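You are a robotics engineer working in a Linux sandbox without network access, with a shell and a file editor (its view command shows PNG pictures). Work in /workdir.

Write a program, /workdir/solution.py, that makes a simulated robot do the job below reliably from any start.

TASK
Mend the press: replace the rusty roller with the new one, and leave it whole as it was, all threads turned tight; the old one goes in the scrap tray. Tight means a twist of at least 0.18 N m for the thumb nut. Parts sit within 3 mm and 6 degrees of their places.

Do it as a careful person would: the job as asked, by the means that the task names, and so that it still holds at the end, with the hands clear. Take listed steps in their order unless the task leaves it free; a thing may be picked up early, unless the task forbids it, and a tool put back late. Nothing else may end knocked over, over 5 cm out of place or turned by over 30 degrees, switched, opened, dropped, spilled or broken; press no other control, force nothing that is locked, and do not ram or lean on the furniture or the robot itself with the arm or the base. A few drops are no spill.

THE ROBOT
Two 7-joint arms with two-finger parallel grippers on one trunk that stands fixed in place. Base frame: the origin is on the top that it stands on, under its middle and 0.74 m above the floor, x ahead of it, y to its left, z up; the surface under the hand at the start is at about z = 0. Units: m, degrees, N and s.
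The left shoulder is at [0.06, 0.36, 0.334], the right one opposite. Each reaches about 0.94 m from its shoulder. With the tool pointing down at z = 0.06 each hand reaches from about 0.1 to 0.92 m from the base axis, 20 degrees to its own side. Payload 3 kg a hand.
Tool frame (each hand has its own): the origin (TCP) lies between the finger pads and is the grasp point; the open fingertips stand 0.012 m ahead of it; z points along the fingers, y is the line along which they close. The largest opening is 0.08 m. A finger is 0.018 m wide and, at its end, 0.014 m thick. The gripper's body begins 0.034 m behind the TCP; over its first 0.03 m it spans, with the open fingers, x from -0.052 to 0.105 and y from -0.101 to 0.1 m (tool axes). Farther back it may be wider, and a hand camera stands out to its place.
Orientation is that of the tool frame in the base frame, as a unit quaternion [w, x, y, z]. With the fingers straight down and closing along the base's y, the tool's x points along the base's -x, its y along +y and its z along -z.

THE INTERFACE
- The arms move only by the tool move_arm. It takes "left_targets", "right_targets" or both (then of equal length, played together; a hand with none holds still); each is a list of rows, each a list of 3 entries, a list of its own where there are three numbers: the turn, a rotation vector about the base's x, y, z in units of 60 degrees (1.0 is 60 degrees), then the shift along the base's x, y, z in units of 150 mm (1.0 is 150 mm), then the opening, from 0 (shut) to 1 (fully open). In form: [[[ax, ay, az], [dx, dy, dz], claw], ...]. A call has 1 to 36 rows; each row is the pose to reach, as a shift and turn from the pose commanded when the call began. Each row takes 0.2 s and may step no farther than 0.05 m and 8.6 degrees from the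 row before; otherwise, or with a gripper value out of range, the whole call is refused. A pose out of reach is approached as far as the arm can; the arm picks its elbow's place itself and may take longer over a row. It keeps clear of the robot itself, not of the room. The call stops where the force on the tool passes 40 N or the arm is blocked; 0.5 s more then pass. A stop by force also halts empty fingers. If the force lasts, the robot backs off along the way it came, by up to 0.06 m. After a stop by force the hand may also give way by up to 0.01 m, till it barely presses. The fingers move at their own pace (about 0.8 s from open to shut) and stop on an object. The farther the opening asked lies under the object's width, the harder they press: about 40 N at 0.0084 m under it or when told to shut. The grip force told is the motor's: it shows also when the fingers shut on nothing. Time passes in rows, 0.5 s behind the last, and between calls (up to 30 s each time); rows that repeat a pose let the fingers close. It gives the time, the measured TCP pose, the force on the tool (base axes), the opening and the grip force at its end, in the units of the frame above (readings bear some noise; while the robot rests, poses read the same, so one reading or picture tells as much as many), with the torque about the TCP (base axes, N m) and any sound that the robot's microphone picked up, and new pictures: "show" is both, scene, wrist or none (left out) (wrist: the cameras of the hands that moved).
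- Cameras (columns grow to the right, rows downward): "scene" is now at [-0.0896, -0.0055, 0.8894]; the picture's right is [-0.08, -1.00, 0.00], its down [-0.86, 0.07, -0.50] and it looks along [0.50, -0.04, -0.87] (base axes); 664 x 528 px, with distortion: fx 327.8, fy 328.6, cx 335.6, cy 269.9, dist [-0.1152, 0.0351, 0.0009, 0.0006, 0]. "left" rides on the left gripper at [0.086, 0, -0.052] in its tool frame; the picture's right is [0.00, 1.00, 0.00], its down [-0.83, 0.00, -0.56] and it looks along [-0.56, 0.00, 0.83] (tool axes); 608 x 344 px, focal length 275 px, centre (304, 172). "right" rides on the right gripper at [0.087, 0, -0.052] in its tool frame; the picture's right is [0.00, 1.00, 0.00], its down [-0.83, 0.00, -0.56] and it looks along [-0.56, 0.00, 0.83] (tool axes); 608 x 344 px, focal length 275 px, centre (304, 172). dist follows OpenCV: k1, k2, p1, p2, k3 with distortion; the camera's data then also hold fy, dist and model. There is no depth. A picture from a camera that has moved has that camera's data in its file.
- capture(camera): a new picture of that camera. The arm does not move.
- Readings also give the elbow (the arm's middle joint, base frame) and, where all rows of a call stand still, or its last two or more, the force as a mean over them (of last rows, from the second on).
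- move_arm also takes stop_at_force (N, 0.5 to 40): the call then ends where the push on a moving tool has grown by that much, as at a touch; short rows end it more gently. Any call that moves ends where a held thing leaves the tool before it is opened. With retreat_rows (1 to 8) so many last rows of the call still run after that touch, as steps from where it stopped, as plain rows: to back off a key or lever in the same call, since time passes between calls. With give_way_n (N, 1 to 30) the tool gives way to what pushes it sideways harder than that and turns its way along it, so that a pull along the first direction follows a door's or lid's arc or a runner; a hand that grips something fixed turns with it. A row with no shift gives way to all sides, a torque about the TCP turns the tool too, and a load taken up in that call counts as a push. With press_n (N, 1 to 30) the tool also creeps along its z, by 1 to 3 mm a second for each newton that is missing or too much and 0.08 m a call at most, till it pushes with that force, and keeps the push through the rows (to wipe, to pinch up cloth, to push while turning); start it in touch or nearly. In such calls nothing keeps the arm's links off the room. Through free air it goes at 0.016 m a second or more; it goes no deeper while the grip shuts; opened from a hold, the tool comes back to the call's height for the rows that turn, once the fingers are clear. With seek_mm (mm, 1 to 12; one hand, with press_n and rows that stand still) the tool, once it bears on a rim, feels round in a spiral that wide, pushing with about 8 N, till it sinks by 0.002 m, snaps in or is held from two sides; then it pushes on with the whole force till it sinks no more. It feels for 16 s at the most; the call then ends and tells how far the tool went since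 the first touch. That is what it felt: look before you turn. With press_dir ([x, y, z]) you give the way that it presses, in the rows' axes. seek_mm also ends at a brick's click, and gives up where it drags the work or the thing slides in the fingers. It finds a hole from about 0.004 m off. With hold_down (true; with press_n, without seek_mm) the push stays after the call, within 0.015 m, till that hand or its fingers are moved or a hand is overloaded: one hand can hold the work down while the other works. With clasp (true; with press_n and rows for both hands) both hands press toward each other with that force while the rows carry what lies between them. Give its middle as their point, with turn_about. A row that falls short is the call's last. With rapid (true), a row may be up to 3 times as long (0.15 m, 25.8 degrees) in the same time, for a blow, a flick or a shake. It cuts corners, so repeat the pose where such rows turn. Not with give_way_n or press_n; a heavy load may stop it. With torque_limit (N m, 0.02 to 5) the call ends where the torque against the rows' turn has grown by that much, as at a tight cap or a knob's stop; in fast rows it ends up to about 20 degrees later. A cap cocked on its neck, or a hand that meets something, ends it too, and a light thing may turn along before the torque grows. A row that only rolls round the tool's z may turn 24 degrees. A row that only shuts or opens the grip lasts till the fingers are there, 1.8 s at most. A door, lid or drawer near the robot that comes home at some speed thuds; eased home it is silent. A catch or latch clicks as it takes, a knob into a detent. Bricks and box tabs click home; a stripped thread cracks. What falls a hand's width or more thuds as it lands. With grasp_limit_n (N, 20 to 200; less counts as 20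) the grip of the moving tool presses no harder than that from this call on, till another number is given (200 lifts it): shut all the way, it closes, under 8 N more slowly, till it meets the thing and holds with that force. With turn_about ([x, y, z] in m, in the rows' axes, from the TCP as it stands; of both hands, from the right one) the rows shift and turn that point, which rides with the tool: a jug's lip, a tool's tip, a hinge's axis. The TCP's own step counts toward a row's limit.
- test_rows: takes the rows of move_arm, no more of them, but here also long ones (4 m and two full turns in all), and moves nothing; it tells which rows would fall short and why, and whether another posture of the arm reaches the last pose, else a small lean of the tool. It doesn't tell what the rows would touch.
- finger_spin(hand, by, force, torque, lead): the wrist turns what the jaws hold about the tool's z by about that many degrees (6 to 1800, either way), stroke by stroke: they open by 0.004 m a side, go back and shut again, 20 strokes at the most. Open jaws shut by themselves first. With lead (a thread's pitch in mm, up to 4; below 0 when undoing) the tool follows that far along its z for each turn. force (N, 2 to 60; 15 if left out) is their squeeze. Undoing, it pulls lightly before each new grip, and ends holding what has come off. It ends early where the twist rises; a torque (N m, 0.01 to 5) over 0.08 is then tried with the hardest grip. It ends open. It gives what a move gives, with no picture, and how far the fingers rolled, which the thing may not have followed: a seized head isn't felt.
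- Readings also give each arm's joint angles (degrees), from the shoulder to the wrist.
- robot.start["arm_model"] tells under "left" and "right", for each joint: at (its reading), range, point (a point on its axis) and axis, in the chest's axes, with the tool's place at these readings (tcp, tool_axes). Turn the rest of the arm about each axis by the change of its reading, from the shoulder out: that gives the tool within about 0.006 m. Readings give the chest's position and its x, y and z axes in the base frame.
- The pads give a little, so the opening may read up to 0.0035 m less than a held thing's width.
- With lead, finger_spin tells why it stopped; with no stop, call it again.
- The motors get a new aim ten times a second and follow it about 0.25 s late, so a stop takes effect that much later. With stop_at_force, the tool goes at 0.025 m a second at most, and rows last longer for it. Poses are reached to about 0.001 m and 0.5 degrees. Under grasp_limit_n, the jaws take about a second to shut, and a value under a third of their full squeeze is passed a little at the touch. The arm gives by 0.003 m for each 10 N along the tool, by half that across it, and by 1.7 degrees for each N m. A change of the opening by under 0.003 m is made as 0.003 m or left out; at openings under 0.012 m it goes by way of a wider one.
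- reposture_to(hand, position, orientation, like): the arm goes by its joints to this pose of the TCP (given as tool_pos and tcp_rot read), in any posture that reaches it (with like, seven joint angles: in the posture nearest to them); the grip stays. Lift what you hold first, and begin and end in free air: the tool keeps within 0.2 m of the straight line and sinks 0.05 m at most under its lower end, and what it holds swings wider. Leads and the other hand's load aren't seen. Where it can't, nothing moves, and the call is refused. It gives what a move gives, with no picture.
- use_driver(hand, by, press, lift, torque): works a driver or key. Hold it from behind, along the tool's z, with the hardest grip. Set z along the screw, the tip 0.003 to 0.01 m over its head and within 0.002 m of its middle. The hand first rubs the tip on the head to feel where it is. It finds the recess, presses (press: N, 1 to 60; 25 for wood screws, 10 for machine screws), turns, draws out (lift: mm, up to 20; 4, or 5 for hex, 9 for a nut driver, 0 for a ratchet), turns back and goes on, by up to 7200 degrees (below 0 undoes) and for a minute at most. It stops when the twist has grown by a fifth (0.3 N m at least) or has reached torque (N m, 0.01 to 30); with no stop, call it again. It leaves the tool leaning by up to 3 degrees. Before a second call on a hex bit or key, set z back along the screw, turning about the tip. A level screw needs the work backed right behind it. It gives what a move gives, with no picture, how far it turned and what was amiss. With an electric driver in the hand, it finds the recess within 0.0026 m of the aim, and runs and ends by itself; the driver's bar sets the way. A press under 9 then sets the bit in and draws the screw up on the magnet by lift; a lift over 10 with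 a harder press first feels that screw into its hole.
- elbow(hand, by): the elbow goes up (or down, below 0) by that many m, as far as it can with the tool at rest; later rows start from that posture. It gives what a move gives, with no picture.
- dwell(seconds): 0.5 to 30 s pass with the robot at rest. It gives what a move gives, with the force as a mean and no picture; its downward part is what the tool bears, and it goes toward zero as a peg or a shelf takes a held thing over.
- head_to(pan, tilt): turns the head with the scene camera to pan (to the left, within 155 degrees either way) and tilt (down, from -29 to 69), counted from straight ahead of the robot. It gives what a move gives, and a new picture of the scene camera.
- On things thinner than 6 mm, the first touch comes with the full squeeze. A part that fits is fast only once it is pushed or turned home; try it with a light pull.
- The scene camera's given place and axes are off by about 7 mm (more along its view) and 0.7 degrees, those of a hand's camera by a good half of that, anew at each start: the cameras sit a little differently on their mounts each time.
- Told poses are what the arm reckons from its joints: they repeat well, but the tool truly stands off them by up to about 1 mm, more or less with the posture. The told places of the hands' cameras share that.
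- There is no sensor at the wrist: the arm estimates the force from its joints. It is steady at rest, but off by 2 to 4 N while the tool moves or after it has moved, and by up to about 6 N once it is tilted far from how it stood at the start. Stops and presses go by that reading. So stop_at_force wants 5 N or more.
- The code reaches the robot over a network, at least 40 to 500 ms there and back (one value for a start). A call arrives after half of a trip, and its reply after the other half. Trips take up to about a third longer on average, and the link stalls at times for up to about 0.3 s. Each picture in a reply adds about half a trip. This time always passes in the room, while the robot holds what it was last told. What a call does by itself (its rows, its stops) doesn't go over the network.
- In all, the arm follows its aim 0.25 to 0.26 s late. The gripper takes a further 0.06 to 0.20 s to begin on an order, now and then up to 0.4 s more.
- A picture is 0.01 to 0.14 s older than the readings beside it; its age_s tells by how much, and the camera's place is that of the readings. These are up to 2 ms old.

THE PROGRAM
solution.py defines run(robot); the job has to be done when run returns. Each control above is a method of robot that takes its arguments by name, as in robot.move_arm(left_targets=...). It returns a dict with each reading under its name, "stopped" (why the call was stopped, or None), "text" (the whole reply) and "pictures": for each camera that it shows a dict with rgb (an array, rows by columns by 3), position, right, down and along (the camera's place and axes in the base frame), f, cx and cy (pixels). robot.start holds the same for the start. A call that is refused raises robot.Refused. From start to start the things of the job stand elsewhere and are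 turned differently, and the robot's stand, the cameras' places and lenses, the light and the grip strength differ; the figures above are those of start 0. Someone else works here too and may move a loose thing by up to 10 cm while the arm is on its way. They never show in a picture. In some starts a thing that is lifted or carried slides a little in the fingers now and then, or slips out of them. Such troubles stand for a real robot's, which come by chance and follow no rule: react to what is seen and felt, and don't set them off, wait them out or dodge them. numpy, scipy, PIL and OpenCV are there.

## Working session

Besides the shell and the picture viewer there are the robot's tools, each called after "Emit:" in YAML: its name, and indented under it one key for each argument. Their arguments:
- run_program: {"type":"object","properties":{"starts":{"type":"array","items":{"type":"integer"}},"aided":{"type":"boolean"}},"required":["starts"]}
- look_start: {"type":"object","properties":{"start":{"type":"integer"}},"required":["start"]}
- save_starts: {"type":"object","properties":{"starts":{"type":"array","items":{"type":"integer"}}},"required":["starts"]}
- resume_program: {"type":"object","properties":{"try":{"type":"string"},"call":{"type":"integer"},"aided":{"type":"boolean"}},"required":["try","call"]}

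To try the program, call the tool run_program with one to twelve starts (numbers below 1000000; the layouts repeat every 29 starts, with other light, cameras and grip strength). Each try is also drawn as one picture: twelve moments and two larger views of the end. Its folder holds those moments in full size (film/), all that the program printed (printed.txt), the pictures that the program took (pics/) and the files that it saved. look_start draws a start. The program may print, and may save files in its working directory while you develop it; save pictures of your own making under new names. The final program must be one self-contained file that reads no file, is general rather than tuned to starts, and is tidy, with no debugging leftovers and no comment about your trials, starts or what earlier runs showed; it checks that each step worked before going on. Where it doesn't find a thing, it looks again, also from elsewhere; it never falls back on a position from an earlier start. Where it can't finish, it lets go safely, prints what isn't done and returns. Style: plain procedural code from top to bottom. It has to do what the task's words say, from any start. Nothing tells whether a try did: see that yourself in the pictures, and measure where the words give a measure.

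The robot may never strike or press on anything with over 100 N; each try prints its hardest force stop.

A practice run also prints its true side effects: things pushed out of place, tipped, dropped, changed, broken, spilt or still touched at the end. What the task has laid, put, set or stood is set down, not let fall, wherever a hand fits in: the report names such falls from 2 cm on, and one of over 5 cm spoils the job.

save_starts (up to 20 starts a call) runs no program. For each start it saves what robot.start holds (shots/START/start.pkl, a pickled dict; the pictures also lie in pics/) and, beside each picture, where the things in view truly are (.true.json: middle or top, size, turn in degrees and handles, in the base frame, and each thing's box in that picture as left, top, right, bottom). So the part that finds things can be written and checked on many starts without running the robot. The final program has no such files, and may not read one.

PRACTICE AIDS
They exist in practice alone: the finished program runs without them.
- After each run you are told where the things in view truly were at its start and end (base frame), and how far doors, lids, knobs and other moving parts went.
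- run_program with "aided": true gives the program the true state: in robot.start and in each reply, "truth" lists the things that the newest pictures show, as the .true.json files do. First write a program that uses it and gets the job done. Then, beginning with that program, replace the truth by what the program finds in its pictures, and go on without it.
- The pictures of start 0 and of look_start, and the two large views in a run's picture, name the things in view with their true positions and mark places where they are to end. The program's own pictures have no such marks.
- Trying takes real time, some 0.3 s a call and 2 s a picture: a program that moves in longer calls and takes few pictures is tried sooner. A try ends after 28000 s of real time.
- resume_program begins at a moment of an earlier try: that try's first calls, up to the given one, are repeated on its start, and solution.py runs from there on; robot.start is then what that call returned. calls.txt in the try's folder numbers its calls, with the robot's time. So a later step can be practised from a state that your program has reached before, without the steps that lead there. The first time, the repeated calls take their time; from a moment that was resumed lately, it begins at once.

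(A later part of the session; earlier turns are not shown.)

```bash
cd /workdir && cat src/c_motion.py src/d_look.py
```

```text
# ---------------------------------------------------------------- moving

def call(control, **arguments):
    """Works a control that gives readings. Tells why it stopped, if it did."""
    try:
        job.reply = getattr(job.robot, control)(**arguments)
    except job.robot.Refused as refusal:
        raise Setback(f'{control} was refused: {refusal}')
    return job.reply['stopped']


def reading(name):
    return job.reply[f'{job.hand}_{name}']


def measured():
    w, x, y, z = reading('tcp_rot')
    return pose(reading('tool_pos'), Rotation.from_quat([x, y, z, w]).as_rotvec())


def from_shoulder(place, hand):
    return place[..., :2] - job.reply['chest position'][:2] - job.arms[hand]['point'][0][:2]


def in_range(place, hand):
    distance = norm(from_shoulder(place, hand), axis=-1)
    return (distance > 0.31) & (distance < 0.78)


def easy_yaw(place):
    """The hand's turn at which the wrist stands in the middle of its range."""
    away = from_shoulder(place, job.hand)
    return np.arctan2(away[..., 1], away[..., 0]) + SIDES[job.hand] * np.mean(job.arms[job.hand]['range'][6]) * DEG


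def wrap(angle):
    return (angle + np.pi) % (2 * np.pi) - np.pi


def twist(tool):
    """How far a pose turns the wrist from the middle of its range."""
    return wrap(np.arctan2(-tool[..., 0, 1], tool[..., 1, 1]) - easy_yaw(tool[..., :3, 3]))


def strain(tools):
    """A cost for tool poses that twist the wrist, stretch the arm, or bring the hand near the trunk or a shoulder."""
    wrists = tools[:, :3, 3] - 0.2 * tools[:, :3, 2]
    ahead, away = np.minimum(wrists[:, 0], tools[:, 0, 3]), norm(from_shoulder(wrists, job.hand), axis=1)
    awkward = ramp(ahead, 0.19, 0.05) + ramp(away, 0.31, 0.2) + ramp(away, 0.62, 0.85)
    return (twist(tools) / (130 * DEG)) ** 4 + 10 * awkward


def wound():
    """How far the wrist stands from the middle of its range."""
    return SIDES[job.hand] * (reading('joint angles')[6] - np.mean(job.arms[job.hand]['range'][6])) * DEG


def course(goal):
    """The shift, lean and turn about the vertical that lead to a pose within the wrist's range."""
    winding = wrap(wound() + twist(goal) - twist(job.tool)) - wound()
    swing = winding + wrap(easy_yaw(goal[:3, 3]) - easy_yaw(job.tool[:3, 3]))
    return *between(job.tool, nudged(goal, turn=-swing * Z)), swing


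def part_way(start, way, shares):
    shift, lean, swing = way
    return [nudged(nudged(start, share * shift, share * lean), turn=share * swing * Z) for share in shares]


def targets(path):
    """Tool poses as the rows of a call."""
    return {f'{job.hand}_targets': [[(turn / (60 * DEG)).tolist(), (shift / 0.15).tolist(), job.opening / 0.08]
                                    for shift, turn in (between(job.tool, tool) for tool in path)]}


def move(path, **options):
    """Plays tool poses and keeps track of the commanded pose and of the held thing. Tells if it touched."""
    way = path[-1][:3, 3] - job.tool[:3, 3]
    stopped = call('move_arm', **targets(path), **options) or ''
    shift, turn = between(path[-1], measured())
    if 'as much as was asked' in stopped:
        job.tool = nudged(path[-1], way * (shift @ way) / (way @ way))
    elif stopped or norm(shift) > 4 * MM or norm(turn) > 3 * DEG:
        job.tool = measured()
    else:
        job.tool = nudged(path[-1], 0.25 * shift, 0.25 * turn)
    if job.held:
        thing = job.held
        thing.pose = measured() @ job.hold
        if 'left the tool' in stopped or reading('finger_gap') < 0.5 * job.span:
            job.held, thing.lost = None, True
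            raise Setback(f'the {thing.name} slipped out of the fingers')
    if 'out of reach' in job.reply['text']:
        job.tool, job.cramped = measured(), True
        raise Setback('the arm fell short')
    if stopped and 'stop_at_force' not in options:
        raise Setback(f'the hand met something: {stopped}')
    return bool(stopped)


def line(goal):
    """Goes straight to a pose through free air, starting and ending softly."""
    start, way = job.tool, course(goal)
    rows = 1.5 * max(norm(way[0]) / (0.035 if job.held else 0.047), (norm(way[1]) + abs(way[2])) / (8.2 * DEG))
    legs = int(rows / 27) + 1
    times = np.linspace(0, 1, int(rows / legs) + 3)[1:]
    for leg in range(legs):
        move(part_way(start, way, (leg + times ** 2 * (3 - 2 * times)) / legs))


def touch(shift, force=6, pace=3 * MM):
    """Shifts the hand slowly till it meets something. Tells whether it did."""
    legs = int(norm(shift) / pace / 35) + 1
    shares = np.linspace(0, 1, int(norm(shift) / pace / legs) + 2)[1:, None] / legs
    return any(move([nudged(job.tool, step) for step in shares * shift], stop_at_force=force) for _ in range(legs))


def creep(goal):
    """Shifts the hand slowly to a pose nearby. Tells whether it got there."""
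    for _ in range(3):
        if norm(goal[:3, 3] - job.tool[:3, 3]) > 3 * MM:
            touch(goal[:3, 3] - job.tool[:3, 3], 8, 4.5 * MM)
    return norm(goal[:3, 3] - job.tool[:3, 3]) < 3 * MM


def hang(tool):
    """How far the fingers or the held thing reach below the tool centre."""
    if not job.held:
        return 0.015
    return max(0.015, tool[2, 3] - lowest(job.held, tool @ job.hold))


def raised(tool, level):
    return nudged(tool, max(0, level - tool[2, 3]) * Z)


def safe_level(goal):
    """The height at which the hand passes over all that is known to stand on its way to a pose."""
    start, way = job.tool, goal[:2, 3] - job.tool[:2, 3]
    if norm(way) < 0.01 and norm(between(start, goal)[1]) < 8 * DEG:
        return 0
    path = np.array(part_way(start, course(goal), np.linspace(0, 1, 9)))
    level = max(start[2, 3], goal[2, 3], 0 if job.held else 0.22,
                max(path[:, 2, 3] + clash(path, job.opening, job.clutter)) + hang(goal))
    for thing in known(job.held):
        off = centre(thing)[:2] - start[:2, 3]
        if norm(off - way * np.clip(off @ way / (way @ way + 1e-9), 0, 1)) < thing.radius + 0.1:
            top = centre(thing)[2] + abs(thing.pose[2, :3]) @ thing.half
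            level = max(level, top + max(hang(start), hang(goal)) + 0.015)
    return level


def reachable(goal):
    """Whether the arm can travel to a pose, and back off from it."""
    level = safe_level(goal)
    path = [raised(tool, level) for tool in part_way(job.tool, course(goal), np.linspace(0, 1, 7))]
    path += [raised(goal, (level + goal[2, 3]) / 2), goal, goal @ pose(-HOVER * Z)]
    return level < 0.7 and 'fall short' not in job.robot.test_rows(**targets(path))['text']


def travel(goal, opening=0.08):
    """Goes up, across and down. Empty fingers take on the opening on the way across."""
    level = safe_level(goal)
    if job.tool[2, 3] < level - 3 * MM:
        line(raised(job.tool, level))
    if not job.held:
        job.opening = min(opening, 0.08)
    if goal[2, 3] < level - 3 * MM:
        line(raised(goal, level))
    line(goal)


def set_jaws(opening):
    job.opening = min(opening, 0.08)
    move([job.tool] * 3)


def spin(nut, degrees, **options):
    """Turns a thumb nut in strokes that keep the wrist off its stops. Tells why it stopped, if it did."""
    line(nudged(job.tool, turn=(np.sign(degrees) * BACKSWING - wound()) * Z))
    stopped = call('finger_spin', hand=job.hand, by=degrees, lead=float(np.sign(degrees)), **options) or ''
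    job.tool, job.opening = measured(), reading('finger_gap')
    if 'come off' not in stopped and job.opening < nut.width + 4 * MM:
        set_jaws(nut.width + 8 * MM)
    return stopped


def take_hand(hand):
    job.hand = hand
    job.tool, job.opening = measured(), min(0.08, reading('finger_gap'))


def unwind():
    """If the arm is cramped or its upper arm twisted, brings it to a plain posture high over the press."""
    if not job.cramped and abs(reading('joint angles')[2]) < 35:
        return
    place = job.press.pose[:3, 3] * (1, 1, 0) + 0.36 * Z
    for share in (0, 0.1, 0.2, 0.3):
        if job.tool[2, 3] < 0.28:
            with suppress(Setback):
                line(nudged(raised(job.tool, 0.3), share * (place - job.tool[:3, 3]) * (1, 1, 0)))
    for shift in ((0, 0, 0), (0, 0, 0.1), (0.1, 0.15, 0.05), (0, 0.15, 0.15)):
        goal = place + np.array(shift) * (1, SIDES[job.hand], 1)
        x, y, z, w = Rotation.from_matrix(aim(goal, easy_yaw(goal))[:3, :3]).as_quat()
        ahead, aside = from_shoulder(goal, job.hand)
        with suppress(Setback):
            call('reposture_to', hand=job.hand, position=goal.tolist(), orientation=[w, x, y, z],
                 like=[float(abs(np.arctan2(aside, ahead)) / DEG), -15, 0, 125, 0, 70, -45])
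            job.tool, job.cramped = measured(), False
            return


def rest():
    """Takes the hand in use out of the way."""
    travel(aim((0.33, 0.62 * SIDES[job.hand], 0.4)))


# ---------------------------------------------------------------- looking for things

def look():
    move([job.tool], show='wrist')
    held = [shape(job.held.solids, job.held.pose)] if job.held else []
    return make_view(job.reply['pictures'][job.hand], measured(), [fingers(measured(), reading('finger_gap')), *held])


def look_at(target, stands):
    """Pictures of a place from stands (turn of the wrist and lean in degrees, distance), or from near them."""
    views, heights = [], cv2.dilate(skyline(job.held), np.ones((9, 9)))
    for turn, pitch, distance in stands:
        turns = sorted(range(-135, 136, 15), key=lambda other: abs(other - turn))
        for lean, farther, other in product((pitch, pitch - 30), (0, 0.07, 0.14), turns[:9]):
            tool = aim(target, easy_yaw(target) + other * DEG, lean * DEG)
            tool = tool @ pose(-np.array([0.086, 0, -0.052]) - (distance + farther) * np.array([-0.56, 0, 0.83]))
            free = clash(tool[None], 0.08, heights)[0] < -hang(tool)
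            near = norm(from_shoulder(tool[:3, 3], job.hand)) < 0.72
            if free and near and abs(twist(tool)) < 140 * DEG and reachable(tool):
                travel(tool)
                views.append(look())
                break
    if not views:
        job.cramped = True
        raise NoView('the hand cannot get a view')
    return views


def teal_places(picture):
    """Where the largest teal patches of a scene picture lie, taken at half the press's height."""
    image = smooth(picture) * balance([picture])
    _, _, stats, middles = cv2.connectedComponentsWithStats(np.uint8(colour_maps(image)[..., TEAL] > 0.5))
    lens = np.array([[picture['f'], 0, picture['cx']], [0, picture.get('fy', picture['f']), picture['cy']], Z])
    places = []
    for k in 1 + np.argsort(-stats[1:, cv2.CC_STAT_AREA])[:2]:
        right, down = cv2.undistortPoints(middles[k].reshape(1, 1, 2), lens, picture.get('dist')).ravel()
        ray = right * picture['right'] + down * picture['down'] + picture['along']
        place = picture['position'] + ray * (0.11 - picture['position'][2]) / ray[2]
        if ray[2] < 0 and in_range(place, job.hand):
            places.append(place)
    return places


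def place_camera(views):
    """Measures the camera's place on the hand by the finger pads, which stay sharp where pictures are blended."""
    blend = {**views[0].picture, 'rgb': np.mean([view.picture['rgb'] for view in views], 0)}
    view, pads = make_view(blend, views[0].tool, []), pads_model()
    found = []
    for pads.pose in scatter(view.tool, SHIFTED, 12):
        found.append((settle([view], pads, SHIFTED), pads.pose))
    pads.pose = max(found, key=lambda option: option[0])[1]
    fit([view], pads, SHIFTED)
    job.mounts[job.hand] = inv(pads.pose) @ camera(view)


def calibrate(place):
    """Finds the press near a place, and how the hand's camera sits and shows colours. Gives the pictures."""
    press, former, mount = job.press, job.press.pose, job.mounts[job.hand]
    views = look_at(place * (1, 1, 0) + (press.middle[2] + 0.06) * Z,
                    [(-90, 0, 0.2), (0, -20, 0.22), (0, 30, 0.26), (90, 0, 0.2)])
    press.pose = None
    if len(views) > 2:
        job.gains[job.hand] = balance([view.picture for view in views])
        views = [make_view(view.picture, view.tool, view.near) for view in views]
        place_camera(views)
        search(views, press, lying(press, place, 0.07, 15000), FLAT)
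        for reaches in ((10, 7, 5), (4, 3, 2, 2)):
            fit(views, press, FLAT + (0, 0, MM, 0, 0, 0), mount_slack=0.6 * DEG, reaches=reaches)
        if min(agreement([view], press) for view in views) > 0.4:
            return views
    press.pose, job.mounts[job.hand] = former, mount
    raise Setback('this is not the press')


def find_press():
    """Looks round with the head for the press, then measures it with the hand's camera."""
    for pan, tilt in ((0, 62), (0, 62), (30, 55), (-30, 55), (0, 40)):
        call('head_to', pan=pan, tilt=tilt)
        for place in teal_places(job.reply['pictures']['scene']):
            with suppress(Setback):
                return calibrate(place)
        rest()
    raise GiveUp('the press is nowhere to be seen')


def use_hand_for(*places):
    """Changes to the hand that reaches the places best, or else to the favoured one, unless a thing is held."""
    hand = max(SIDES, key=lambda hand: ([in_range(place, hand) for place in places], hand == job.favoured))
    if hand != job.hand and not job.held:
        rest()
        take_hand(hand)


def measure(thing, slack):
    """Looks closely and from three sides at a thing that has been spotted. Gives its agreement."""
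    views = look_at(centre(thing), [(side, 5, 0.15 + thing.radius) for side in (-90, 0, 90)])
    guesses = lying(thing, centre(thing), 0.02 + thing.radius / 2, 20000, askew=0.4 * thing.lost)
    search(views, thing, np.vstack([guesses, scatter(thing.pose, slack, 300)]), slack, tries=12)
    for level in (True, False) if thing.faces > 1 else ():
        search(views, thing, rolled(thing, level), slack, tries=12)
    fit(views, thing, slack)
    quality = agreement(views, thing)
    if quality > 0.55:
        map_table(views)
    return quality


def find(thing):
    """Looks for a thing where it was last, then all over the table."""
    last = job.press.pose if thing.pose is None else thing.pose
    slack, hunches, thing.lost = FLAT, [], hasattr(thing, 'seat')
    if thing.lost:
        slack, hunches = FREE, pose(np.linspace(0, thing.rim, 4)[:, None] * Z) @ job.press.pose @ thing.seat
    around = [(0, -0.2), (0, 0.2), (-0.15, 0), (0.15, 0), (0.1, -0.45), (0, 0.45), (0.25, -0.25)]
    places = [last[:3, 3]] * 2 + [apply(job.press.pose, np.array([u, v, 0])) for u, v in around] + [last[:3, 3]]
    best, found, before = 0.55, None, thing.pose
    use_hand_for(last[:3, 3])
    for k, place in enumerate(places, job.setbacks):
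        place = place * (1, 1, 0) + 0.04 * Z
        try:
            unwind()
            views = look_at(place, [((60, -60, 0)[k % 3], 20, 0.34 - 0.04 * (k % 2))])
            map_table(views)
            guesses = [lying(thing, place, reach, 30000, askew=0.2 * thing.lost) for reach in (0.1, 0.27)]
            if search(views, thing, np.vstack(guesses), slack, 8, hunches) > 0.2:
                quality = measure(thing, slack)
                if quality > best:
                    best, found = quality, thing.pose
        except NoView:
            pass
        finally:
            thing.pose = before
        if best > 0.62:
            break
    if found is None:
        job.setbacks += 2
        raise Setback(f'the {thing.name} is nowhere to be seen')
    thing.pose, thing.lost = nearest(thing, found, last), False


def still_there(thing, view):
    """Brings a resting thing's pose up to date, and tells whether it lay where it was thought to lie."""
    before = thing.pose
    quality = search([view], thing, scatter(before, np.array([0.05, 0.05, 0, 0, 0, 15 * DEG]), 5000), FLAT, tries=3)
    if quality > 0.4 and apart(thing, before, thing.pose) < 8 * MM:
        thing.pose = nearest(thing, thing.pose, before)
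        return True
    thing.pose = before
    find(thing)
    return False


def check_on(thing):
    """Goes to look whether a thing lies where it is thought to lie."""
    return still_there(thing, look_at(centre(thing), [(0, 0, 0.15 + thing.radius)])[0])


def check_hold(view, ignore=0.0):
    """Measures how the held thing sits in the fingers, or marks it lost. A change under ignore is taken for noise."""
    thing, tool = job.held, measured()
    for slack in (HELD, 2.5 * HELD, FREE, 2 * FREE):
        thing.pose = tool @ job.hold
        thing.lost = settle([view], thing, slack, tool[:3, :3]) < 0.45
        if not thing.lost:
            break
    if not thing.lost and apart(thing, tool @ job.hold, thing.pose) > ignore:
        job.hold = inv(tool) @ thing.pose
    thing.pose = tool @ job.hold


def survey():
    """Finds the press, the scrap tray and the new roller, and maps the free places around them."""
    take_hand('left')
    find_press()
    rest()
    take_hand('right')
    views = find_press()
    wide = [view for side in (-0.2, 0.2) for view in look_at(apply(job.press.pose, side * Y), [(0, 25, 0.4)])]
    either_way, qualities = job.press.pose @ job.press.twins, []
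    for job.press.pose in either_way:
        qualities.append(agreement(wide, job.press))
    job.press.pose = either_way[np.argmax(qualities)]
    map_table(views + wide)
    for thing in (job.tray, job.new):
        guesses = lying(thing, job.press.pose[:3, 3], 0.36, 100000)
        on_mat = on_map(depth_in(job.floor == job.floor.max()), guesses[:, :3, 3]) > thing.half[0] + 2 * CELL
        seen = search(wide, thing, guesses[on_mat], FLAT, tries=8) > 0.4
        thing.pose = nearest(thing, thing.pose, job.press.pose) if seen else None


def locate(thing):
    if thing.pose is None:
        find(thing)
```

```bash
cd /workdir && cat src/e_task.py
```

```text
# ---------------------------------------------------------------- taking and putting

def stances(thing, holds, gap, most, step):
    """For each of a stack of holds, the lean of the hand that sets the thing down most upright. Angles in degrees."""
    pitches, rolls = np.mgrid[-30:61:step, -36:37:step].reshape(2, -1) * DEG
    tools = aim(0 * Z, 0, pitches) @ pose(turn=rolls[:, None] * X)
    tools = tools[tools[:, 2, 2] < -np.cos(most * DEG)]
    corners = thing.creases[0][ConvexHull(thing.creases[0]).vertices]
    room = (hand_points(gap) @ tools[:, 2, :3].T).min(0) - (apply(holds, corners) @ tools[:, 2, :3].T).min(1)
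    merit = upright(thing, tools @ holds[:, None]) - 0.02 * tools[:, 2, 2] + 200 * np.minimum(room - 1.5 * MM, 0)
    return tools[merit.argmax(1)]


def pinch(thing, grips):
    """Centres grips on a part. Gives them, its widths there, and the share of the pads that bears on it."""
    pad = np.mgrid[-9:9:8j, 0:1, -8:12:9j].reshape(3, -1).T * MM
    gaps = np.array([cast([shape(thing.solids)], apply(grips, pad - 0.04 * side * Y).reshape(-1, 3),
                          np.repeat(side * grips[:, :3, 1], len(pad), 0))[0] for side in (1, -1)])
    gaps = np.minimum(gaps, 1).reshape(2, len(grips), len(pad))
    one, other = least = gaps.min(2)
    bearing = (gaps < least[..., None] + 0.7 * MM).all(0)[:, norm(pad - 2 * MM * Z, axis=1) < 8 * MM].mean(1)
    return grips @ pose((one - other)[:, None] / 2 * Y), 0.08 - one - other, bearing


def crowding(tools, widths, heights):
    """A cost for tool poses in which the open hand comes near what stands on the table."""
    into, near = (clash(tools, widths + GAPE, layer) + MM for layer in (heights, cv2.dilate(heights, np.ones((3, 3)))))
    return 3000 * into.clip(0) + 300 * near.clip(0, 0.01)


def judge(thing, grips, heights):
    """Those of many grips that can hold a part where it lies, its widths there, and their costs.

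    The cheapest let the hand turn the part most of the way upright. Only a small part may be taken askew.
    """
    grips, widths, bearing = pinch(thing, grips[(thing.pose @ grips)[:, 2, 2] < -0.55])
    off = norm(apply(inv(grips), thing.middle[None])[:, 0] - 4 * MM * Z, axis=1)
    good = np.flatnonzero((widths > MM) & (widths < 0.066) & ((bearing > 0.15) | (off < 6 * MM)))
    hands = apply(grips[good], hand_points(widths[good] + GAPE))
    good = good[~within(thing.solids, hands.reshape(-1, 3), MM).reshape(hands.shape[:2]).any(1)]
    costs = (2 * ramp(bearing, 0.6, 0) + 8 * (bearing < 0.15) + 60 * off)[good]
    grips, widths, holds, tools = grips[good], widths[good], inv(grips[good]), thing.pose @ grips[good]
    costs += 12 * np.arccos(upright(thing, stances(thing, holds, 0.04, 52, 4) @ holds).clip(-1, 1))
    return grips, widths, costs + 8 + 4 * tools[:, 2, 2] + crowding(tools, widths, heights)


def makeshift_grips(thing, heights, count=20000):
    """Grips for a part that lies badly, with widths and costs: random ones, then more near the best of them."""
    draw = job.random
    spots = pose(thing.middle + draw.triangular(-1.5, 0, 1.5, (count, 3)) * thing.half)
    jaws = pose(turn=draw.choice([0 * Z, Z, X], count) * 90 * DEG)
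    leans = pose(turn=draw.uniform(-np.pi, np.pi, (count, 1)) * Y)
    wobble = pose(turn=draw.normal(size=(count, 3)) * 30 * DEG * draw.integers(2, size=(count, 1)))
    grips = draw.choice(thing.twins, count) @ spots @ jaws @ leans @ wobble
    found = [joined(judge(thing, grips[some], heights) for some in batches(grips))]
    for scale in (1, 1, 0.5):
        grips, _, costs = found[-1]
        best = np.tile(grips[np.argsort(costs)[:60]], (30, 1, 1))
        best = np.vstack([best, best @ pose(turn=np.pi * Z)])
        shifts, turns = draw.normal(size=(2, len(best), 3)) * scale
        turns[draw.random(len(best)) < 0.6] *= Y
        grips = best @ pose(shifts * 3 * MM, turns * 12 * DEG)
        found.append(joined(judge(thing, grips[some], heights) for some in batches(grips)))
    return found


def best_hold(thing, place):
    """The part's pose in the tool frame and its width there, for the grip that best suits how it lies."""
    grips = pose(turn=np.arange(0, 360, 15 if thing.round_about == 2 else 180)[:, None] * DEG * Z) @ thing.grip
    costs = (thing.round_about is None) * (twist(job.press.pose @ thing.seat @ grips) / (150 * DEG)) ** 4
    widths, heights = np.full(len(grips), thing.width), skyline(thing, job.hindered // 2)
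    if not thing.seated:
        proper = grips, widths, costs + crowding(place @ grips, widths, heights)
        grips, widths, costs = joined([proper, *makeshift_grips(thing, heights)])
    tools = place @ grips
    costs += strain(tools) + job.setbacks * np.sin(7 * twist(tools) + job.setbacks) / 8
    free = (costs < 100) & (tools[:, 2, 2] < -0.55) & (clash(tools @ pose(-HOVER * Z), widths + GAPE, heights) < 0)
    for _ in range(25):
        k = np.where(free, costs, np.inf).argmin()
        if free[k] and reachable(tools[k]):
            return inv(grips[k]), widths[k]
        free &= np.einsum('nij,ij->n', tools[:, :3, :3], tools[k, :3, :3]) < 2.95
    job.cramped, job.hindered = True, job.hindered + 1
    raise Setback(f'the hand cannot get at the {thing.name}')


def lift(height, way=Z):
    """Raises the hand in a straight line, giving way where it binds."""
    level = job.tool[:3, 3] @ way + height
    for _ in range(4):
        place = measured()[:3, 3]
        if not touch(place + (level - place @ way) * way - job.tool[:3, 3], 14, 4.5 * MM):
            return
    raise Setback('the hand is caught')


def back_off():
    """Takes the empty fingers far enough from a thing to see it."""
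    lift(HOVER / 2, -job.tool[:3, 2])
    line(job.tool @ pose(-HOVER / 2 * Z))


def miss(thing, words):
    thing.lost = not thing.seated
    back_off()
    raise Setback(words)


def reach_for(thing):
    """Hovers over a part till it is seen to lie still, and lowers the open fingers round it."""
    for _ in range(5):
        if thing.lost:
            find(thing)
        place = job.press.pose @ thing.seat if thing.seated else thing.pose
        if thing.round_about:
            place = nearest(thing, place, job.press.pose)
        use_hand_for(place[:3, 3], job.press.pose[:3, 3])
        if not thing.seated:
            thing.pose = place
            check_on(job.press)
        hold, width = best_hold(thing, place)
        over = place @ inv(hold) @ pose(-HOVER * Z)
        travel(nudged(over, clash(over[None], width + GAPE, job.clutter).clip(0) * Z), width + GAPE)
        if not creep(over):
            miss(thing, f'the hand met something over the {thing.name}')
        if still_there(job.press if thing.seated else thing, look()):
            break
    else:
        raise Setback(f'the {thing.name} does not lie still')
    if thing.seated:
        set_seated(thing, False)
    tool = thing.pose @ inv(hold)
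    line(tool @ pose((0.01 - HOVER) * Z))
    if not creep(tool):
        job.hindered += 1
        miss(thing, f'the fingers met something on their way to the {thing.name}')
    return hold, width


def on_stud(thing):
    """Whether the thing is a thumb nut that sits on its stud."""
    x, y, z = thing.pose[:3, 3] - (job.press.pose @ thing.seat)[:3, 3]
    return thing.entry > 0 and np.hypot(x, y) < 4 * MM and z < thing.rim - 2 * MM


def unscrew(nut):
    stopped = ''
    for _ in range(6):
        stopped = stopped or spin(nut, -720, force=30, torque=0.6)
    if 'come off' not in stopped:
        miss(nut, f'the {nut.name} does not come off')


def take(thing):
    """Grips a part, unscrews it if need be, and lifts it clear."""
    hold, width = reach_for(thing)
    if on_stud(thing):
        unscrew(thing)
    set_jaws(0)
    if not 0.4 * width < reading('finger_gap') < width + 4 * MM:
        set_jaws(width + GAPE)
        miss(thing, f'the fingers did not get the {thing.name}')
    job.held, job.hold, job.span, job.hindered = thing, hold, reading('finger_gap'), 0
    lift(thing.rim + 5 * MM)
    check_hold(look())


def release():
    job.held = None
    set_jaws(job.span + 9 * MM)
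    back_off()


def set_down(place):
    """Lowers the held thing to a place till it bears, and lets go."""
    thing = job.held
    travel(nudged(place @ inv(job.hold), 0.03 * Z))
    check_hold(look())
    line(nudged(place @ inv(job.hold), 0.025 * Z))
    for _ in range(2):
        touch((place[2, 3] - thing.pose[2, 3] - 8 * MM) * Z)
        if thing.pose[2, 3] > place[2, 3] + 3 * MM:
            check_hold(look())
        thing.lost |= upright(thing, place) < np.cos(8 * DEG)
        if thing.pose[2, 3] < place[2, 3] + (0.016 if thing.lost else 4 * MM):
            thing.pose = nudged(place, (thing.pose[:3, 3] - place[:3, 3]) * (1, 1, 0))
            release()
            return
    elsewhere = norm(job.cells[..., :2] - place[:2, 3], axis=2) > 0.03
    job.bare, job.open = job.bare & elsewhere, job.open & elsewhere
    lift(0.02)
    raise Setback(f'something lies under the {thing.name}')


def parking(thing, shunned):
    """A free place for the held thing near the press: on the mat, or with wide room if it has to be turned."""
    unused, heights = tops(thing) == -np.inf, cv2.dilate(skyline(thing), np.ones((5, 5)))
    room = depth_in(job.bare & unused) + depth_in(job.open & ~job.mat & unused)
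    spots = (job.cells + job.floor[..., None] * Z)[::2, ::2][room[::2, ::2] > thing.half.min()]
    spots = spots[in_range(spots, job.hand) & (spots[:, 0] > 0.17)]
    for other in shunned:
        spots = spots[norm(spots - centre(other), axis=1) > other.radius + thing.radius + 0.1]
    footprint = np.mgrid[-1:1:5j, -1:1:9j, -1:1:2j].reshape(3, -1).T * thing.half + thing.middle
    sides = pose(turn=np.arange(4)[:, None] * 90 * DEG * Z) @ nudged(job.press.pose, -job.press.pose[:3, 3])
    for most in (52, 30):
        stance = stances(thing, job.hold[None], job.span + GAPE, most, 1)[0]
        stance[:3, 3] = -apply(stance @ job.hold, thing.middle) * (1, 1, 0) - lowest(thing, stance @ job.hold) * Z
        tools = (pose(spots)[:, None] @ sides @ stance).reshape(-1, 4, 4)
        tools = tools[abs(twist(tools)) < 140 * DEG]
        prints = (apply(tools[some] @ job.hold, footprint) for some in batches(tools))
        clearance = np.concatenate([on_map(room, points).min(1) for points in prints])
        plain = min(-stance[2, 2], upright(thing, stance @ job.hold)) > np.cos(20 * DEG)
        liking = 0.03 * job.mat if plain else 0.3 * np.minimum(depth_in(heights < 0.05), 0.14)
        merit = np.minimum(clearance, 0.028 + 0.01 * job.setbacks) + on_map(liking, tools[:, :3, 3])
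        merit -= 0.01 * strain(tools) + 0.04 * norm(tools[:, :2, 3] - job.press.pose[:2, 3], axis=1)
        tools = tools[[k for k in np.argsort(-merit) if clearance[k] > CELL]]
        tools = tools[clash(tools, job.span + GAPE, heights) < 2 * MM]
        for tool in tools[[k ** 3 for k in range(16) if k ** 3 < len(tools)]]:
            if reachable(tool):
                return tool @ job.hold
    job.cramped = True
    raise Setback(f'there is no free place for the {thing.name}')


def park(*shunned):
    """Sets the held thing down in a free place, far from any shunned thing. If not upright, it tips over there."""
    thing = job.held
    set_down(parking(thing, shunned))
    if thing.lost:
        find(thing)
    else:
        still_there(thing, look())


def make_room(thing):
    """Moves the nearest loose part away from one that the hand cannot get at."""
    others = [other for other in known(thing, job.press, job.tray) if not in_tray(other)]
    gaps = [norm(apply(other.pose, other.creases[0]) - centre(thing), axis=1).min() for other in others]
    if min(gaps, default=1) < thing.radius + 0.05:
        take(others[np.argmin(gaps)])
        park(thing)


def sink(thing, level):
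    """Lowers the held part till it bears, going along with what guides it. Gives its height over the level."""
    aside, height = 0 * Z, thing.pose[2, 3] - level
    for _ in range(5):
        if not touch(aside - (height + 9 * MM) * Z):
            lift(thing.rim + 0.012)
            raise Setback(f'the {thing.name} found nothing to rest on')
        check_hold(look(), ignore=2 * MM)
        before, height = height, thing.pose[2, 3] - level
        if height < 2.5 * MM or height > before - MM or thing.rim - 6 * MM < height + thing.entry < thing.rim + 2 * MM:
            break
        aside = 1.5 * (measured()[:3, 3] - job.tool[:3, 3]) * (1, 1, 0)
    return height


def check_grip(thing):
    """Makes sure that the held part sits in the fingers as the work on the press needs it."""
    (x, _, z), turn = between(nearest(thing, inv(thing.grip), job.hold), job.hold)
    if thing.lost or abs(x) > 4 * MM or abs(z - 2 * MM) > 5 * MM or norm(turn) > 8 * DEG:
        raise Setback(f'the {thing.name} has to be set down and taken afresh')


def line_up(thing):
    """Brings the held part over its seat, measures both again where they can be seen, and gives the seat."""
    check_grip(thing)
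    for _ in range(4):
        seat = job.press.pose @ thing.seat
        if thing.round_about or abs(twist(seat @ inv(job.hold))) > 150 * DEG:
            yaw = easy_yaw(seat[:3, 3]) + (BACKSWING if thing.entry else 0)
            seat = nearest(thing, seat, aim(seat[:3, 3], yaw) @ job.hold)
        clear = centre(job.press)[2] + job.press.half[2] + thing.half[2] - thing.middle[2] + 0.012
        travel(nudged(seat @ inv(job.hold), (clear - seat[2, 3]) * Z))
        view, before = look(), job.press.pose
        check_hold(view)
        check_grip(thing)
        hides_press = thing.half[0] > 0.02
        if hides_press or still_there(job.press, view):
            return job.press.pose @ inv(before) @ seat
    raise Setback('the press does not stand still')


def insert(thing):
    """Feels the held part into its seat. Each miss makes the offsets near it less likely."""
    lever = thing.half[1]
    for _ in range(2):
        seat = line_up(thing)
        scale = job.random.choice([1, 1, 2], (600, 1))
        offsets = job.random.normal(size=(600, 3)) * scale * (MM, MM, 0.4 * DEG * lever)
        offsets[0], belief = 0, np.ones(600)
        catches = np.exp(-(norm(offsets[:, None] - offsets, axis=2) / MM) ** 2)
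        for attempt in range(14):
            x, y, turn = offsets[(catches @ belief).argmax() if attempt else 0]
            over = nudged(seat, (x, y, thing.rim + 3 * MM), turn / lever * Z) @ inv(job.hold)
            line(raised(over, job.tool[2, 3]))
            height = sink(thing, seat[2, 3] + thing.entry)
            if height < 2.5 * MM:
                return
            shift, turn = between(seat, thing.pose)
            belief *= 1 - 0.85 * np.exp(-(norm(offsets - (*shift[:2], turn[2] * lever), axis=1) / MM) ** 2)
            lift(max(2 * MM, thing.rim + 3 * MM - thing.entry - height))
    raise Setback(f'the {thing.name} does not go in')


def tighten(nut):
    """Screws the held nut down till the twist rises, and checks that it has come down on the plate."""
    job.held = None
    seat, height = job.press.pose @ nut.seat, nut.entry
    for _ in range(6):
        stopped = spin(nut, 720, torque=TIGHT)
        nut.pose = nudged(seat, max(0, height - 2 * MM) * Z)
        place = job.tool[:3, 3] * (1, 1, 0) + (nut.pose @ nut.grip)[2, 3] * Z
        line(aim(place, easy_yaw(place) + BACKSWING))
        settle([look()], nut, np.array([0.7 * MM, 0.7 * MM, 2 * MM, 0, 0, 0]))
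        height = nut.pose[2, 3] - seat[2, 3]
        if stopped:
            break
    if 'torque asked' not in stopped or height > 2 * MM:
        miss(nut, f'the {nut.name} did not screw down')
    back_off()


# ---------------------------------------------------------------- the steps of the job

def on_table(thing):
    level = upright(thing, thing.pose) > np.cos(8 * DEG)
    return level and lowest(thing, thing.pose) < on_map(job.floor, centre(thing)) + 2 * MM


def take_off(thing):
    if thing.seated or not on_table(thing):
        take(thing)
        park()


def in_tray(thing):
    return (abs(apply(inv(job.tray.pose), centre(thing)) - job.tray.middle) < (0.03, 0.04, 0.015)).all()


def scrap(thing):
    if not thing.seated and in_tray(thing):
        return
    take(thing)
    check_grip(thing)
    for _ in range(4):
        bed = nearest(thing, job.tray.pose @ pose(0.02 * Z), aim(0 * Z, easy_yaw(centre(job.tray))) @ job.hold)
        travel(nudged(bed @ inv(job.hold), (HOVER + 0.04) * Z) @ pose(0.03 * X))
        if still_there(job.tray, look()):
            break
    else:
        raise Setback('the scrap tray does not stand still')
    set_down(nearest(thing, job.tray.pose @ pose(0.02 * Z), bed))
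    still_there(thing, look())
    if not in_tray(thing):
        raise Setback(f'the {thing.name} is not in the scrap tray')


def confirm_scrapped(thing):
    if not check_on(thing):
        check_on(job.tray)
    scrap(thing)


def put_on(thing):
    take(thing)
    insert(thing)
    if thing.entry:
        tighten(thing)
    else:
        release()
    thing.pose = job.press.pose @ thing.seat
    quality = settle([look()], thing, FREE / 3)
    if quality < 0.3 or apart(thing, job.press.pose @ thing.seat, thing.pose) > 5 * MM:
        thing.lost = True
        raise Setback(f'the {thing.name} is not seen in its seat')
    thing.lost = False
    set_seated(thing, True)


def insist(step, thing):
    """Does a step. After a setback, it puts down what it holds, looks round again and begins anew."""
    job.setbacks = job.hindered = 0
    while job.setbacks < 18:
        job.favoured = 'left' if job.setbacks % 5 > 2 else 'right'
        try:
            unwind()
            if job.held:
                park()
            for other in job.parts:
                if other.lost:
                    find(other)
            if job.hindered % 2 and not thing.seated:
                make_room(thing)
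            return step(thing)
        except Setback as setback:
            print(f'Trying again: {setback}.')
            job.setbacks += 1
    raise GiveUp(f'the {thing.name} cannot be dealt with')


def let_go():
    """Sets down what the hand holds, in a free place if there is one, and takes the hand away."""
    for attempt in range(5):
        with suppress(Setback):
            if job.held and attempt < 3:
                unwind()
                park()
            while job.held:
                level = job.tool[2, 3]
                if not touch(-level * Z, 10) or job.tool[2, 3] > level - 2 * MM:
                    release()
            if attempt:
                unwind()
            return rest()
    print('Not done: the hand could not be taken clear.')


def set_up(robot):
    job.robot, job.reply, job.held, job.random = robot, robot.start, None, np.random.default_rng(0)
    job.arms, job.mounts, job.cramped, job.setbacks, job.hindered = robot.start['arm_model'], {}, False, 0, 0
    job.gains = dict.fromkeys(SIDES, 1)
    for job.hand in SIDES:
        picture = robot.start['pictures'][job.hand]
        told = pose(picture['position'])
        told[:3, :3] = np.array([picture['right'], picture['down'], picture['along']]).T
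        job.mounts[job.hand] = inv(measured()) @ told
    make_things()
    blank_map()


def steps():
    out = [(locate, thing, f'find the {thing.name}') for thing in [job.tray, job.new]]
    out += [(take_off, thing, f'take off the {thing.name}') for thing in [job.cover, *job.nuts, job.plate, *job.blocks]]
    out.append((scrap, job.old, 'put the rusty roller in the scrap tray'))
    out += [(put_on, thing, f'put on the {thing.name}')
            for thing in [job.new, *job.blocks[::-1], job.plate, *job.nuts[::-1], job.cover]]
    return out + [(confirm_scrapped, job.old, 'see that the rusty roller lies in the scrap tray')]


def run(robot):
    set_up(robot)
    left = steps()
    try:
        for hand in ('left', 'right'):
            take_hand(hand)
            rest()
        survey()
        while left:
            insist(*left[0][:2])
            left.pop(0)
        print('The press is mended.')
    except Exception as reason:
        print(f'Stopping: {reason}. Not done: {"; ".join(words for _, _, words in left)}.')
    let_go()
```

```bash
cd /workdir && cat dev/t_bal.py; echo ------; cat dev/t_balc.py; echo ------; cat dev/build.py; cat dev/edit1.py; ls runs | tail -5; ls shots | wc -l; ls shots/200
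```

```text
import view, sys
from view import *
view.CAST[:]=eval(sys.argv[2]) if len(sys.argv)>2 else 1
out={}
for run in sorted(glob.glob('/workdir/runs/02[67]_*'))[::int(sys.argv[3]) if len(sys.argv)>3 else 1]:
    run=run.split('/')[-1]; S=list(states(run)); checkpoint(run,3)
    for n in S[10:130:5]:
        v=load(run,n)
        for t in known():
            if project(v,centre(t)[None])[2][0]: out[run,n,t.name]=agreement([v],t)
pickle.dump(out,open(sys.argv[1],'wb'))
------
import pickle, numpy as np, sys
a,b=(pickle.load(open(f,'rb')) for f in sys.argv[1:3])
np.set_printoptions(precision=3,suppress=True,linewidth=200)
for nm in ('press','tray','cover','plate','nut','block','rusty','new'):
    ks=[k for k in a if k in b and nm in k[2] and max(a[k],b[k])>.3]; d=np.array([b[k]-a[k] for k in ks])
    print('%-6s'%nm,len(ks),'mean %.3f'%np.mean([a[k] for k in ks]),'diff',np.percentile(d,[0,1,5,50,95,99,100]),'%.4f'%d.mean(),ks[d.argmin()][:2])
------
"""build.py [final] [stop=N] [resume=runs/x/ckNN.pkl] [fault=file]"""
import sys, glob, pickle
o = dict(a.split('=') if '=' in a else (a, 1) for a in sys.argv[1:])
s = ''.join(open(f).read() for f in sorted(glob.glob('/workdir/src/*.py')))
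if 'final' not in o:
    s += open('/workdir/dev/trace.py').read()
    r = o.get('resume') and '/workdir/' + o['resume']
    s += '_STOP = %s; _RESUME = %r; _FAULT = None\n' % (o.get('stop', 99), r)
    if r: print('resume at call', pickle.load(open(r, 'rb'))[0])
    if 'fault' in o: s += open('/workdir/dev/' + o['fault']).read()
open('/workdir/solution.py', 'w').write(s); compile(s, 'solution.py', 'exec'); print(len(s.split('\n')), 'lines')
import re
def sub(f, old, new, n=1):
    p='/workdir/src/'+f; s=open(p).read()
    assert s.count(old)==n, (f, s.count(old), old)
    open(p,'w').write(s.replace(old,new))
A,B,C,D,E='a_head.py','b_vision.py','c_motion.py','d_look.py','e_task.py'
if __name__=='__main__':
  sub(A,"MOUNT = np.array([5 * MM] * 3 + [0.6 * DEG] * 3)\n","SHIFTED = np.array([5 * MM] * 3 + [0] * 3)\n")
  sub(A,"""    job.press, job.tray = press_model(), model('scrap tray', tray)
""","""    job.press, job.tray = press_model(), model('scrap tray', tray)
    straight = (abs(job.tray.creases[0][:, :2]) < job.tray.half[:2] - 9 * MM).any(1)
    job.tray.creases = [column[straight] for column in job.tray.creases]
""")
  sub(A,'''def hand_points(gap):''','''def pads_model():
    """The rubber pads on the wide open fingers, with their sharp outer edges."""
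    pads = model('pads', [box(BLACK, x, (42 * s, y * s), (-5.3, 9.9))
                          for x, y in (((-8.75, 8.75), 48.75), ((7, 8.75), 49.65)) for s in (-1, 1)])
    points, along = creases(pads.solids, 0.7 * MM)
    outer = abs(points[:, 1]) > 43 * MM
    pads.creases = points[outer], along[outer]
    return pads


def hand_points(gap):''')
  s=open('/workdir/src/'+B).read()
  a,b=s.index('def make_view'),s.index('def project')
  s=s[:a]+'''def make_view(picture, tool, near):
    """A picture of the hand's camera, with the tool's pose and the shapes that ride with the hand."""
    image = cv2.GaussianBlur(picture['rgb'].astype(np.float32), (0, 0), 0.7)
    return SimpleNamespace(picture=picture, image=image, colours=colour_maps(image), tool=tool, near=near,
                           hand=job.hand, f=picture['f'], centre=np.array([picture['cx'], picture['cy']]) - 0.5,
                           size=np.array(image.shape[1::-1]))


def camera(view):
    return view.tool @ job.mounts[view.hand]


def others_in(view, thing=None):
    """All that is known to be in a picture besides a thing."""
    return known(thing, job.held) + [other for other in view.near if not thing or other.solids is not thing.solids]


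'''+s[b:]
  open('/workdir/src/'+B,'w').write(s)
  sub(B,'''def unhidden(view, points, others):
    eye = camera(view)[:3, 3]
    return project(view, points)[2] & (cast(others + [view.fingers], eye, points - eye, 0.3 * MM)[0] > 1)''',
  '''def unhidden(view, points, scene):
    eye = camera(view)[:3, 3]
    return project(view, points)[2] & (cast(scene, eye, points - eye, 0.3 * MM)[0] > 1)''')
  sub(B,"    scene = known(thing) + [thing]\n","    scene = others_in(view, thing) + [thing]\n")
  sub(B,"cast(scene + [view.fingers], *sight","cast(scene, *sight")
  sub(B,"unhidden(view, points, known(thing) + [thing])","unhidden(view, points, others_in(view, thing) + [thing])")
  sub(B,"cast(known(thing) + [view.fingers], *sight","cast(others_in(view, thing), *sight")
  sub(B,"unhidden(view, points, known())","unhidden(view, points, others_in(view))")
  s=open('/workdir/src/'+B).read()
  a,b=s.index('def fit('),s.index('def agreement')
  s=s[:a]+'''def fit(views, thing, slack, axes=np.eye(3), mount_slack=0.0, reaches=(4, 3, 2)):
    """Moves a thing, and with mount_slack turns the camera about the tool centre, till the edges agree.

    slack tells by how much each of three shifts and three turns, in the given axes, may be off.
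    """
    slack, total = np.r_[slack, [mount_slack] * 3], np.zeros(9)
    for reach in reaches:
        rows, offsets, weights = [np.zeros((0, 9))], [[]], [[]]
        for view in views:
            eye, edges = camera(view), find_edges(view, thing, reach)
            if edges is not None:
                local = apply(inv(eye), edges.points)
                pull = np.c_[edges.across, -(edges.across * local[:, :2]).sum(1) / local[:, 2]] * view.f / local[:, 2:]
                push = pull @ eye[:3, :3].T
                rows.append(slack * np.c_[push @ axes, np.cross(edges.points - thing.pose[:3, 3], push) @ axes,
                                          np.cross(view.tool[:3, 3] - edges.points, push) @ view.tool[:3, :3]])
                offsets.append(edges.offset), weights.append(edges.weight)
        rows, offsets, weights = np.vstack(rows), np.concatenate(offsets), np.concatenate(weights)
        step = np.zeros(9)
        for width in np.geomspace(reach, reach / 4, 8):
            weighted = rows.T * weights / (1 + ((offsets - rows @ step) / width) ** 2)
            step = np.linalg.solve(weighted @ rows + np.eye(9), weighted @ offsets - total)
        total += step
        shift, turn, swivel = (step * slack).reshape(3, 3)
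        thing.pose = nudged(thing.pose, axes @ shift, axes @ turn)
        job.mounts[job.hand] = pose(turn=swivel) @ job.mounts[job.hand]


'''+s[b:]
  a,b=s.index('def search('),s.index('def scatter')
  s=s[:a]+'''def search(views, thing, guesses, slack, tries=5):
    """Refines a thing's pose and the most telling of many guessed ones. Leaves the best and gives its agreement."""
    proofs = [evidence(view, thing) for view in views]
    scores, found = rate(thing, guesses, views, proofs, 90), []
    if thing.pose is not None:
        found.append((settle(views, thing, slack), 1.15, thing.pose))
    for _ in range(tries):
        first = thing.pose = guesses[scores.argmax()]
        for scale in (1.5, 1, 0.5):
            near = scatter(thing.pose, FLAT * scale, 150)
            thing.pose = near[rate(thing, near, views, proofs, 400).argmax()]
        found.append((settle(views, thing, slack), 1, thing.pose))
        alike = np.einsum('nij,ij->n', guesses[:, :3, :3], first[:3, :3]) > 2.7
        scores[alike & (norm(guesses[:, :3, 3] - first[:3, 3], axis=1) < thing.radius / 2)] = -np.inf
    qualities, favour, poses = map(np.array, zip(*found))
    best = np.argmax(qualities * favour * np.maximum(rate(thing, poses, views, proofs, 400), 1e-6))
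    thing.pose = poses[best]
    return qualities[best]


'''+s[b:]
  a,b=s.index('def map_table('),s.index('def tops')
  s=s[:a]+'''def round_press(region):
    """The piece of a region that hangs together with the press's place."""
    _, labels = cv2.connectedComponents(np.uint8(region))
    return labels == on_map(labels, centre(job.press))


def map_table(views):
    """Notes where the pictures show bare mat or table.

    Whatever covers the rest may be steep and tall, and beyond the table's far edge there may be a wall.
    """
    ground = job.press.pose[2, 3]
    points = job.cells.reshape(-1, 3) + ground * Z
    for view in views:
        seen = np.flatnonzero(unhidden(view, points, others_in(view)))
        column, row = project(view, points[seen])[0].round().astype(int).T
        job.bare.flat[seen] = view.colours[row, column, BLACK] > 0.7
        job.open.flat[seen] |= view.colours[row, column, WOOD] > 0.6
    taken = tops(job.held) > -np.inf
    if not job.mat.any():
        patch = cv2.findNonZero(np.uint8(round_press(depth_in(job.bare | taken) > 2 * CELL)))
        corners = np.int32(cv2.boxPoints(cv2.minAreaRect(patch)).round())
        job.mat = depth_in(cv2.fillConvexPoly(np.ones(taken.shape, np.uint8), corners, 0)) <= 2 * CELL
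        job.floor = np.where(job.mat, ground, ground - MAT)
    job.bare &= job.mat
    table = round_press(depth_in(~(job.mat | job.open | taken)) <= CELL)
    job.open &= table
    job.clutter = job.floor + np.minimum(2 * depth_in(~table), 0.26)
    job.clutter[job.cells[..., 0] > np.percentile(job.cells[table][:, 0], 99) - 0.01] = 2


'''+s[b:]
  open('/workdir/src/'+B,'w').write(s)
  sub(B,"fit(views, [thing], slack, axes)","fit(views, thing, slack, axes)")
  # motion
  sub(C,"""    level = max(start[2, 3], goal[2, 3], 0 if job.held else 0.22)
""","""    path = np.array(part_way(start, course(goal), np.linspace(0, 1, 9)))
    level = max(start[2, 3], goal[2, 3], 0 if job.held else 0.22,
                max(path[:, 2, 3] + clash(path, job.opening, job.clutter)) + hang(goal))
""")
  sub(C,"""    return 'fall short' not in job.robot""","""    return level < 0.7 and 'fall short' not in job.robot""")
  # looking
  sub(D,"""    picture = job.robot.capture(camera=job.hand)['pictures'][job.hand]
    return make_view(picture, job.hand, measured(), reading('finger_gap'))
""","""    move([job.tool], show='wrist')
    held = [shape(job.held.solids, job.held.pose)] if job.held else []
    return make_view(job.reply['pictures'][job.hand], measured(), [fingers(measured(), reading('finger_gap')), *held])
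""")
  s=open('/workdir/src/'+D).read()
  a,b=s.index('def calibrate('),s.index('def find_press')
  s=s[:a]+'''def place_camera(views):
    """Measures the camera's place on the hand by the finger pads, which stay sharp where pictures are blended."""
    blend = {**views[0].picture, 'rgb': np.mean([view.picture['rgb'] for view in views], 0)}
    view, pads = make_view(blend, views[0].tool, []), pads_model()
    pads.pose = view.tool
    quality = max(settle([view], pads, SHIFTED * scale) for scale in (1, 0.3))
    job.mounts[job.hand] = inv(pads.pose) @ camera(view)
    return quality


def calibrate(place):
    """Finds the press near a place, and how the hand's camera sits. Gives the pictures if that worked."""
    press, former, mount = job.press, job.press.pose, job.mounts[job.hand]
    views = look_at(place * (1, 1, 0) + (press.middle[2] + 0.06) * Z,
                    [(-90, 0, 0.2), (0, -20, 0.22), (0, 30, 0.26), (90, 0, 0.2)])
    press.pose = None
    if len(views) > 2 and place_camera(views) > 0.4:
        search(views, press, lying(press, place, 0.07, 15000), FLAT)
        for reaches in ((10, 7, 5), (4, 3, 2, 2)):
            fit(views, press, FLAT + (0, 0, MM, 0, 0, 0), mount_slack=0.6 * DEG, reaches=reaches)
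        if min(agreement([view], press) for view in views) > 0.4:
            return views
    press.pose, job.mounts[job.hand] = former, mount
    return None


'''+s[b:]
  a,b=s.index('def use_hand_for('),s.index('def check_on')
  s=s[:a]+'''def use_hand_for(*places):
    """Changes to the hand that reaches the places best, or else to the favoured one. Tells if it changed."""
    hand = max(SIDES, key=lambda hand: ([in_range(place, hand) for place in places], hand == job.favoured))
    if hand == job.hand:
        return False
    rest()
    take_hand(hand)
    return True


def measure(thing, slack):
    """Looks closely and from three sides at a thing that has been spotted. Gives its agreement."""
    views = look_at(centre(thing), [(side, 5, 0.15 + thing.radius) for side in (-90, 0, 90)])
    guesses = lying(thing, centre(thing), 0.02 + thing.radius / 2, 20000, askew=0.4 * thing.lost)
    search(views, thing, np.vstack([guesses, scatter(thing.pose, slack, 300)]), slack, tries=12)
    fit(views, thing, slack)
    quality = agreement(views, thing)
    if quality > 0.42:
        map_table(views)
    return quality


def find(thing):
    """Looks for a thing where it was last, then all over the table."""
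    last = job.press.pose if thing.pose is None else thing.pose
    slack, thing.lost = (FREE, True) if hasattr(thing, 'seat') else (FLAT, False)
    around = [(0, -0.2), (0, 0.2), (-0.15, 0), (0.15, 0), (0.1, -0.45), (0, 0.45), (0.25, -0.25)]
    places = [last[:3, 3]] * 2 + [apply(job.press.pose, np.array([u, v, 0])) for u, v in around] + [last[:3, 3]]
    best, found, before = 0.42, None, thing.pose
    for k, place in enumerate(places, job.setbacks):
        place = place * (1, 1, 0) + 0.04 * Z
        try:
            views = look_at(place, [((60, -60, 0)[k % 3], 20, 0.34 - 0.04 * (k % 2))])
            map_table(views)
            guesses = [lying(thing, place, reach, 30000, askew=0.2 * thing.lost) for reach in (0.1, 0.27)]
            if hasattr(thing, 'seat'):
                guesses.append(pose(np.linspace(0, thing.rim, 8)[:, None] * Z) @ job.press.pose @ thing.seat)
            if search(views, thing, np.vstack(guesses), slack, tries=8) > 0.2:
                quality = measure(thing, slack)
                if quality > best:
                    best, found = quality, thing.pose
        except NoView:
            pass
        finally:
            thing.pose = before
        if best > 0.55:
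            break
    if found is None:
        raise Setback(f'the {thing.name} is nowhere to be seen')
    thing.pose, thing.lost = nearest(thing, found, last), False


def still_there(thing, view):
    """Brings a resting thing's pose up to date, and tells whether it lay where it was thought to lie."""
    before = thing.pose
    quality = search([view], thing, scatter(before, np.array([0.05, 0.05, 0, 0, 0, 15 * DEG]), 5000), FLAT, tries=3)
    if quality > 0.4 and apart(thing, before, thing.pose) < 8 * MM:
        thing.pose = nearest(thing, thing.pose, before)
        return True
    thing.pose = before
    find(thing)
    return False


'''+s[b:]
  open('/workdir/src/'+D,'w').write(s)
  # task
  sub(E,"""    job.cramped = True
    raise Setback(f'the hand cannot get at""","""    job.cramped, job.favoured = True, 'left' if job.hand == 'right' else 'right'
    raise Setback(f'the hand cannot get at""")
  sub(E,"""        before, height = height, thing.pose[2, 3] - level
        if height > 2.5 * MM:
            check_hold(look(), ignore=2 * MM)
            height = thing.pose[2, 3] - level
""","""        check_hold(look(), ignore=2 * MM)
        before, height = height, thing.pose[2, 3] - level
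""")
  sub(E,"""    for job.setbacks in range(9):
""","""    job.favoured = 'right'
    for job.setbacks in range(9):
""")
  sub(E,"""    job.mounts = {hand: np.eye(4) for hand in SIDES}
    job.arms, job.cramped, job.setbacks = robot.start['arm_model'], False, 0
""","""    job.arms, job.cramped, job.setbacks, job.mounts = robot.start['arm_model'], False, 0, {}
    for job.hand in SIDES:
        picture = robot.start['pictures'][job.hand]
        told = pose(picture['position'])
        told[:3, :3] = np.array([picture['right'], picture['down'], picture['along']]).T
        job.mounts[job.hand] = inv(measured()) @ told
""")
031_start131
031_start132
031_start133
031_start134
031_start135
180
pics
start.pkl
```

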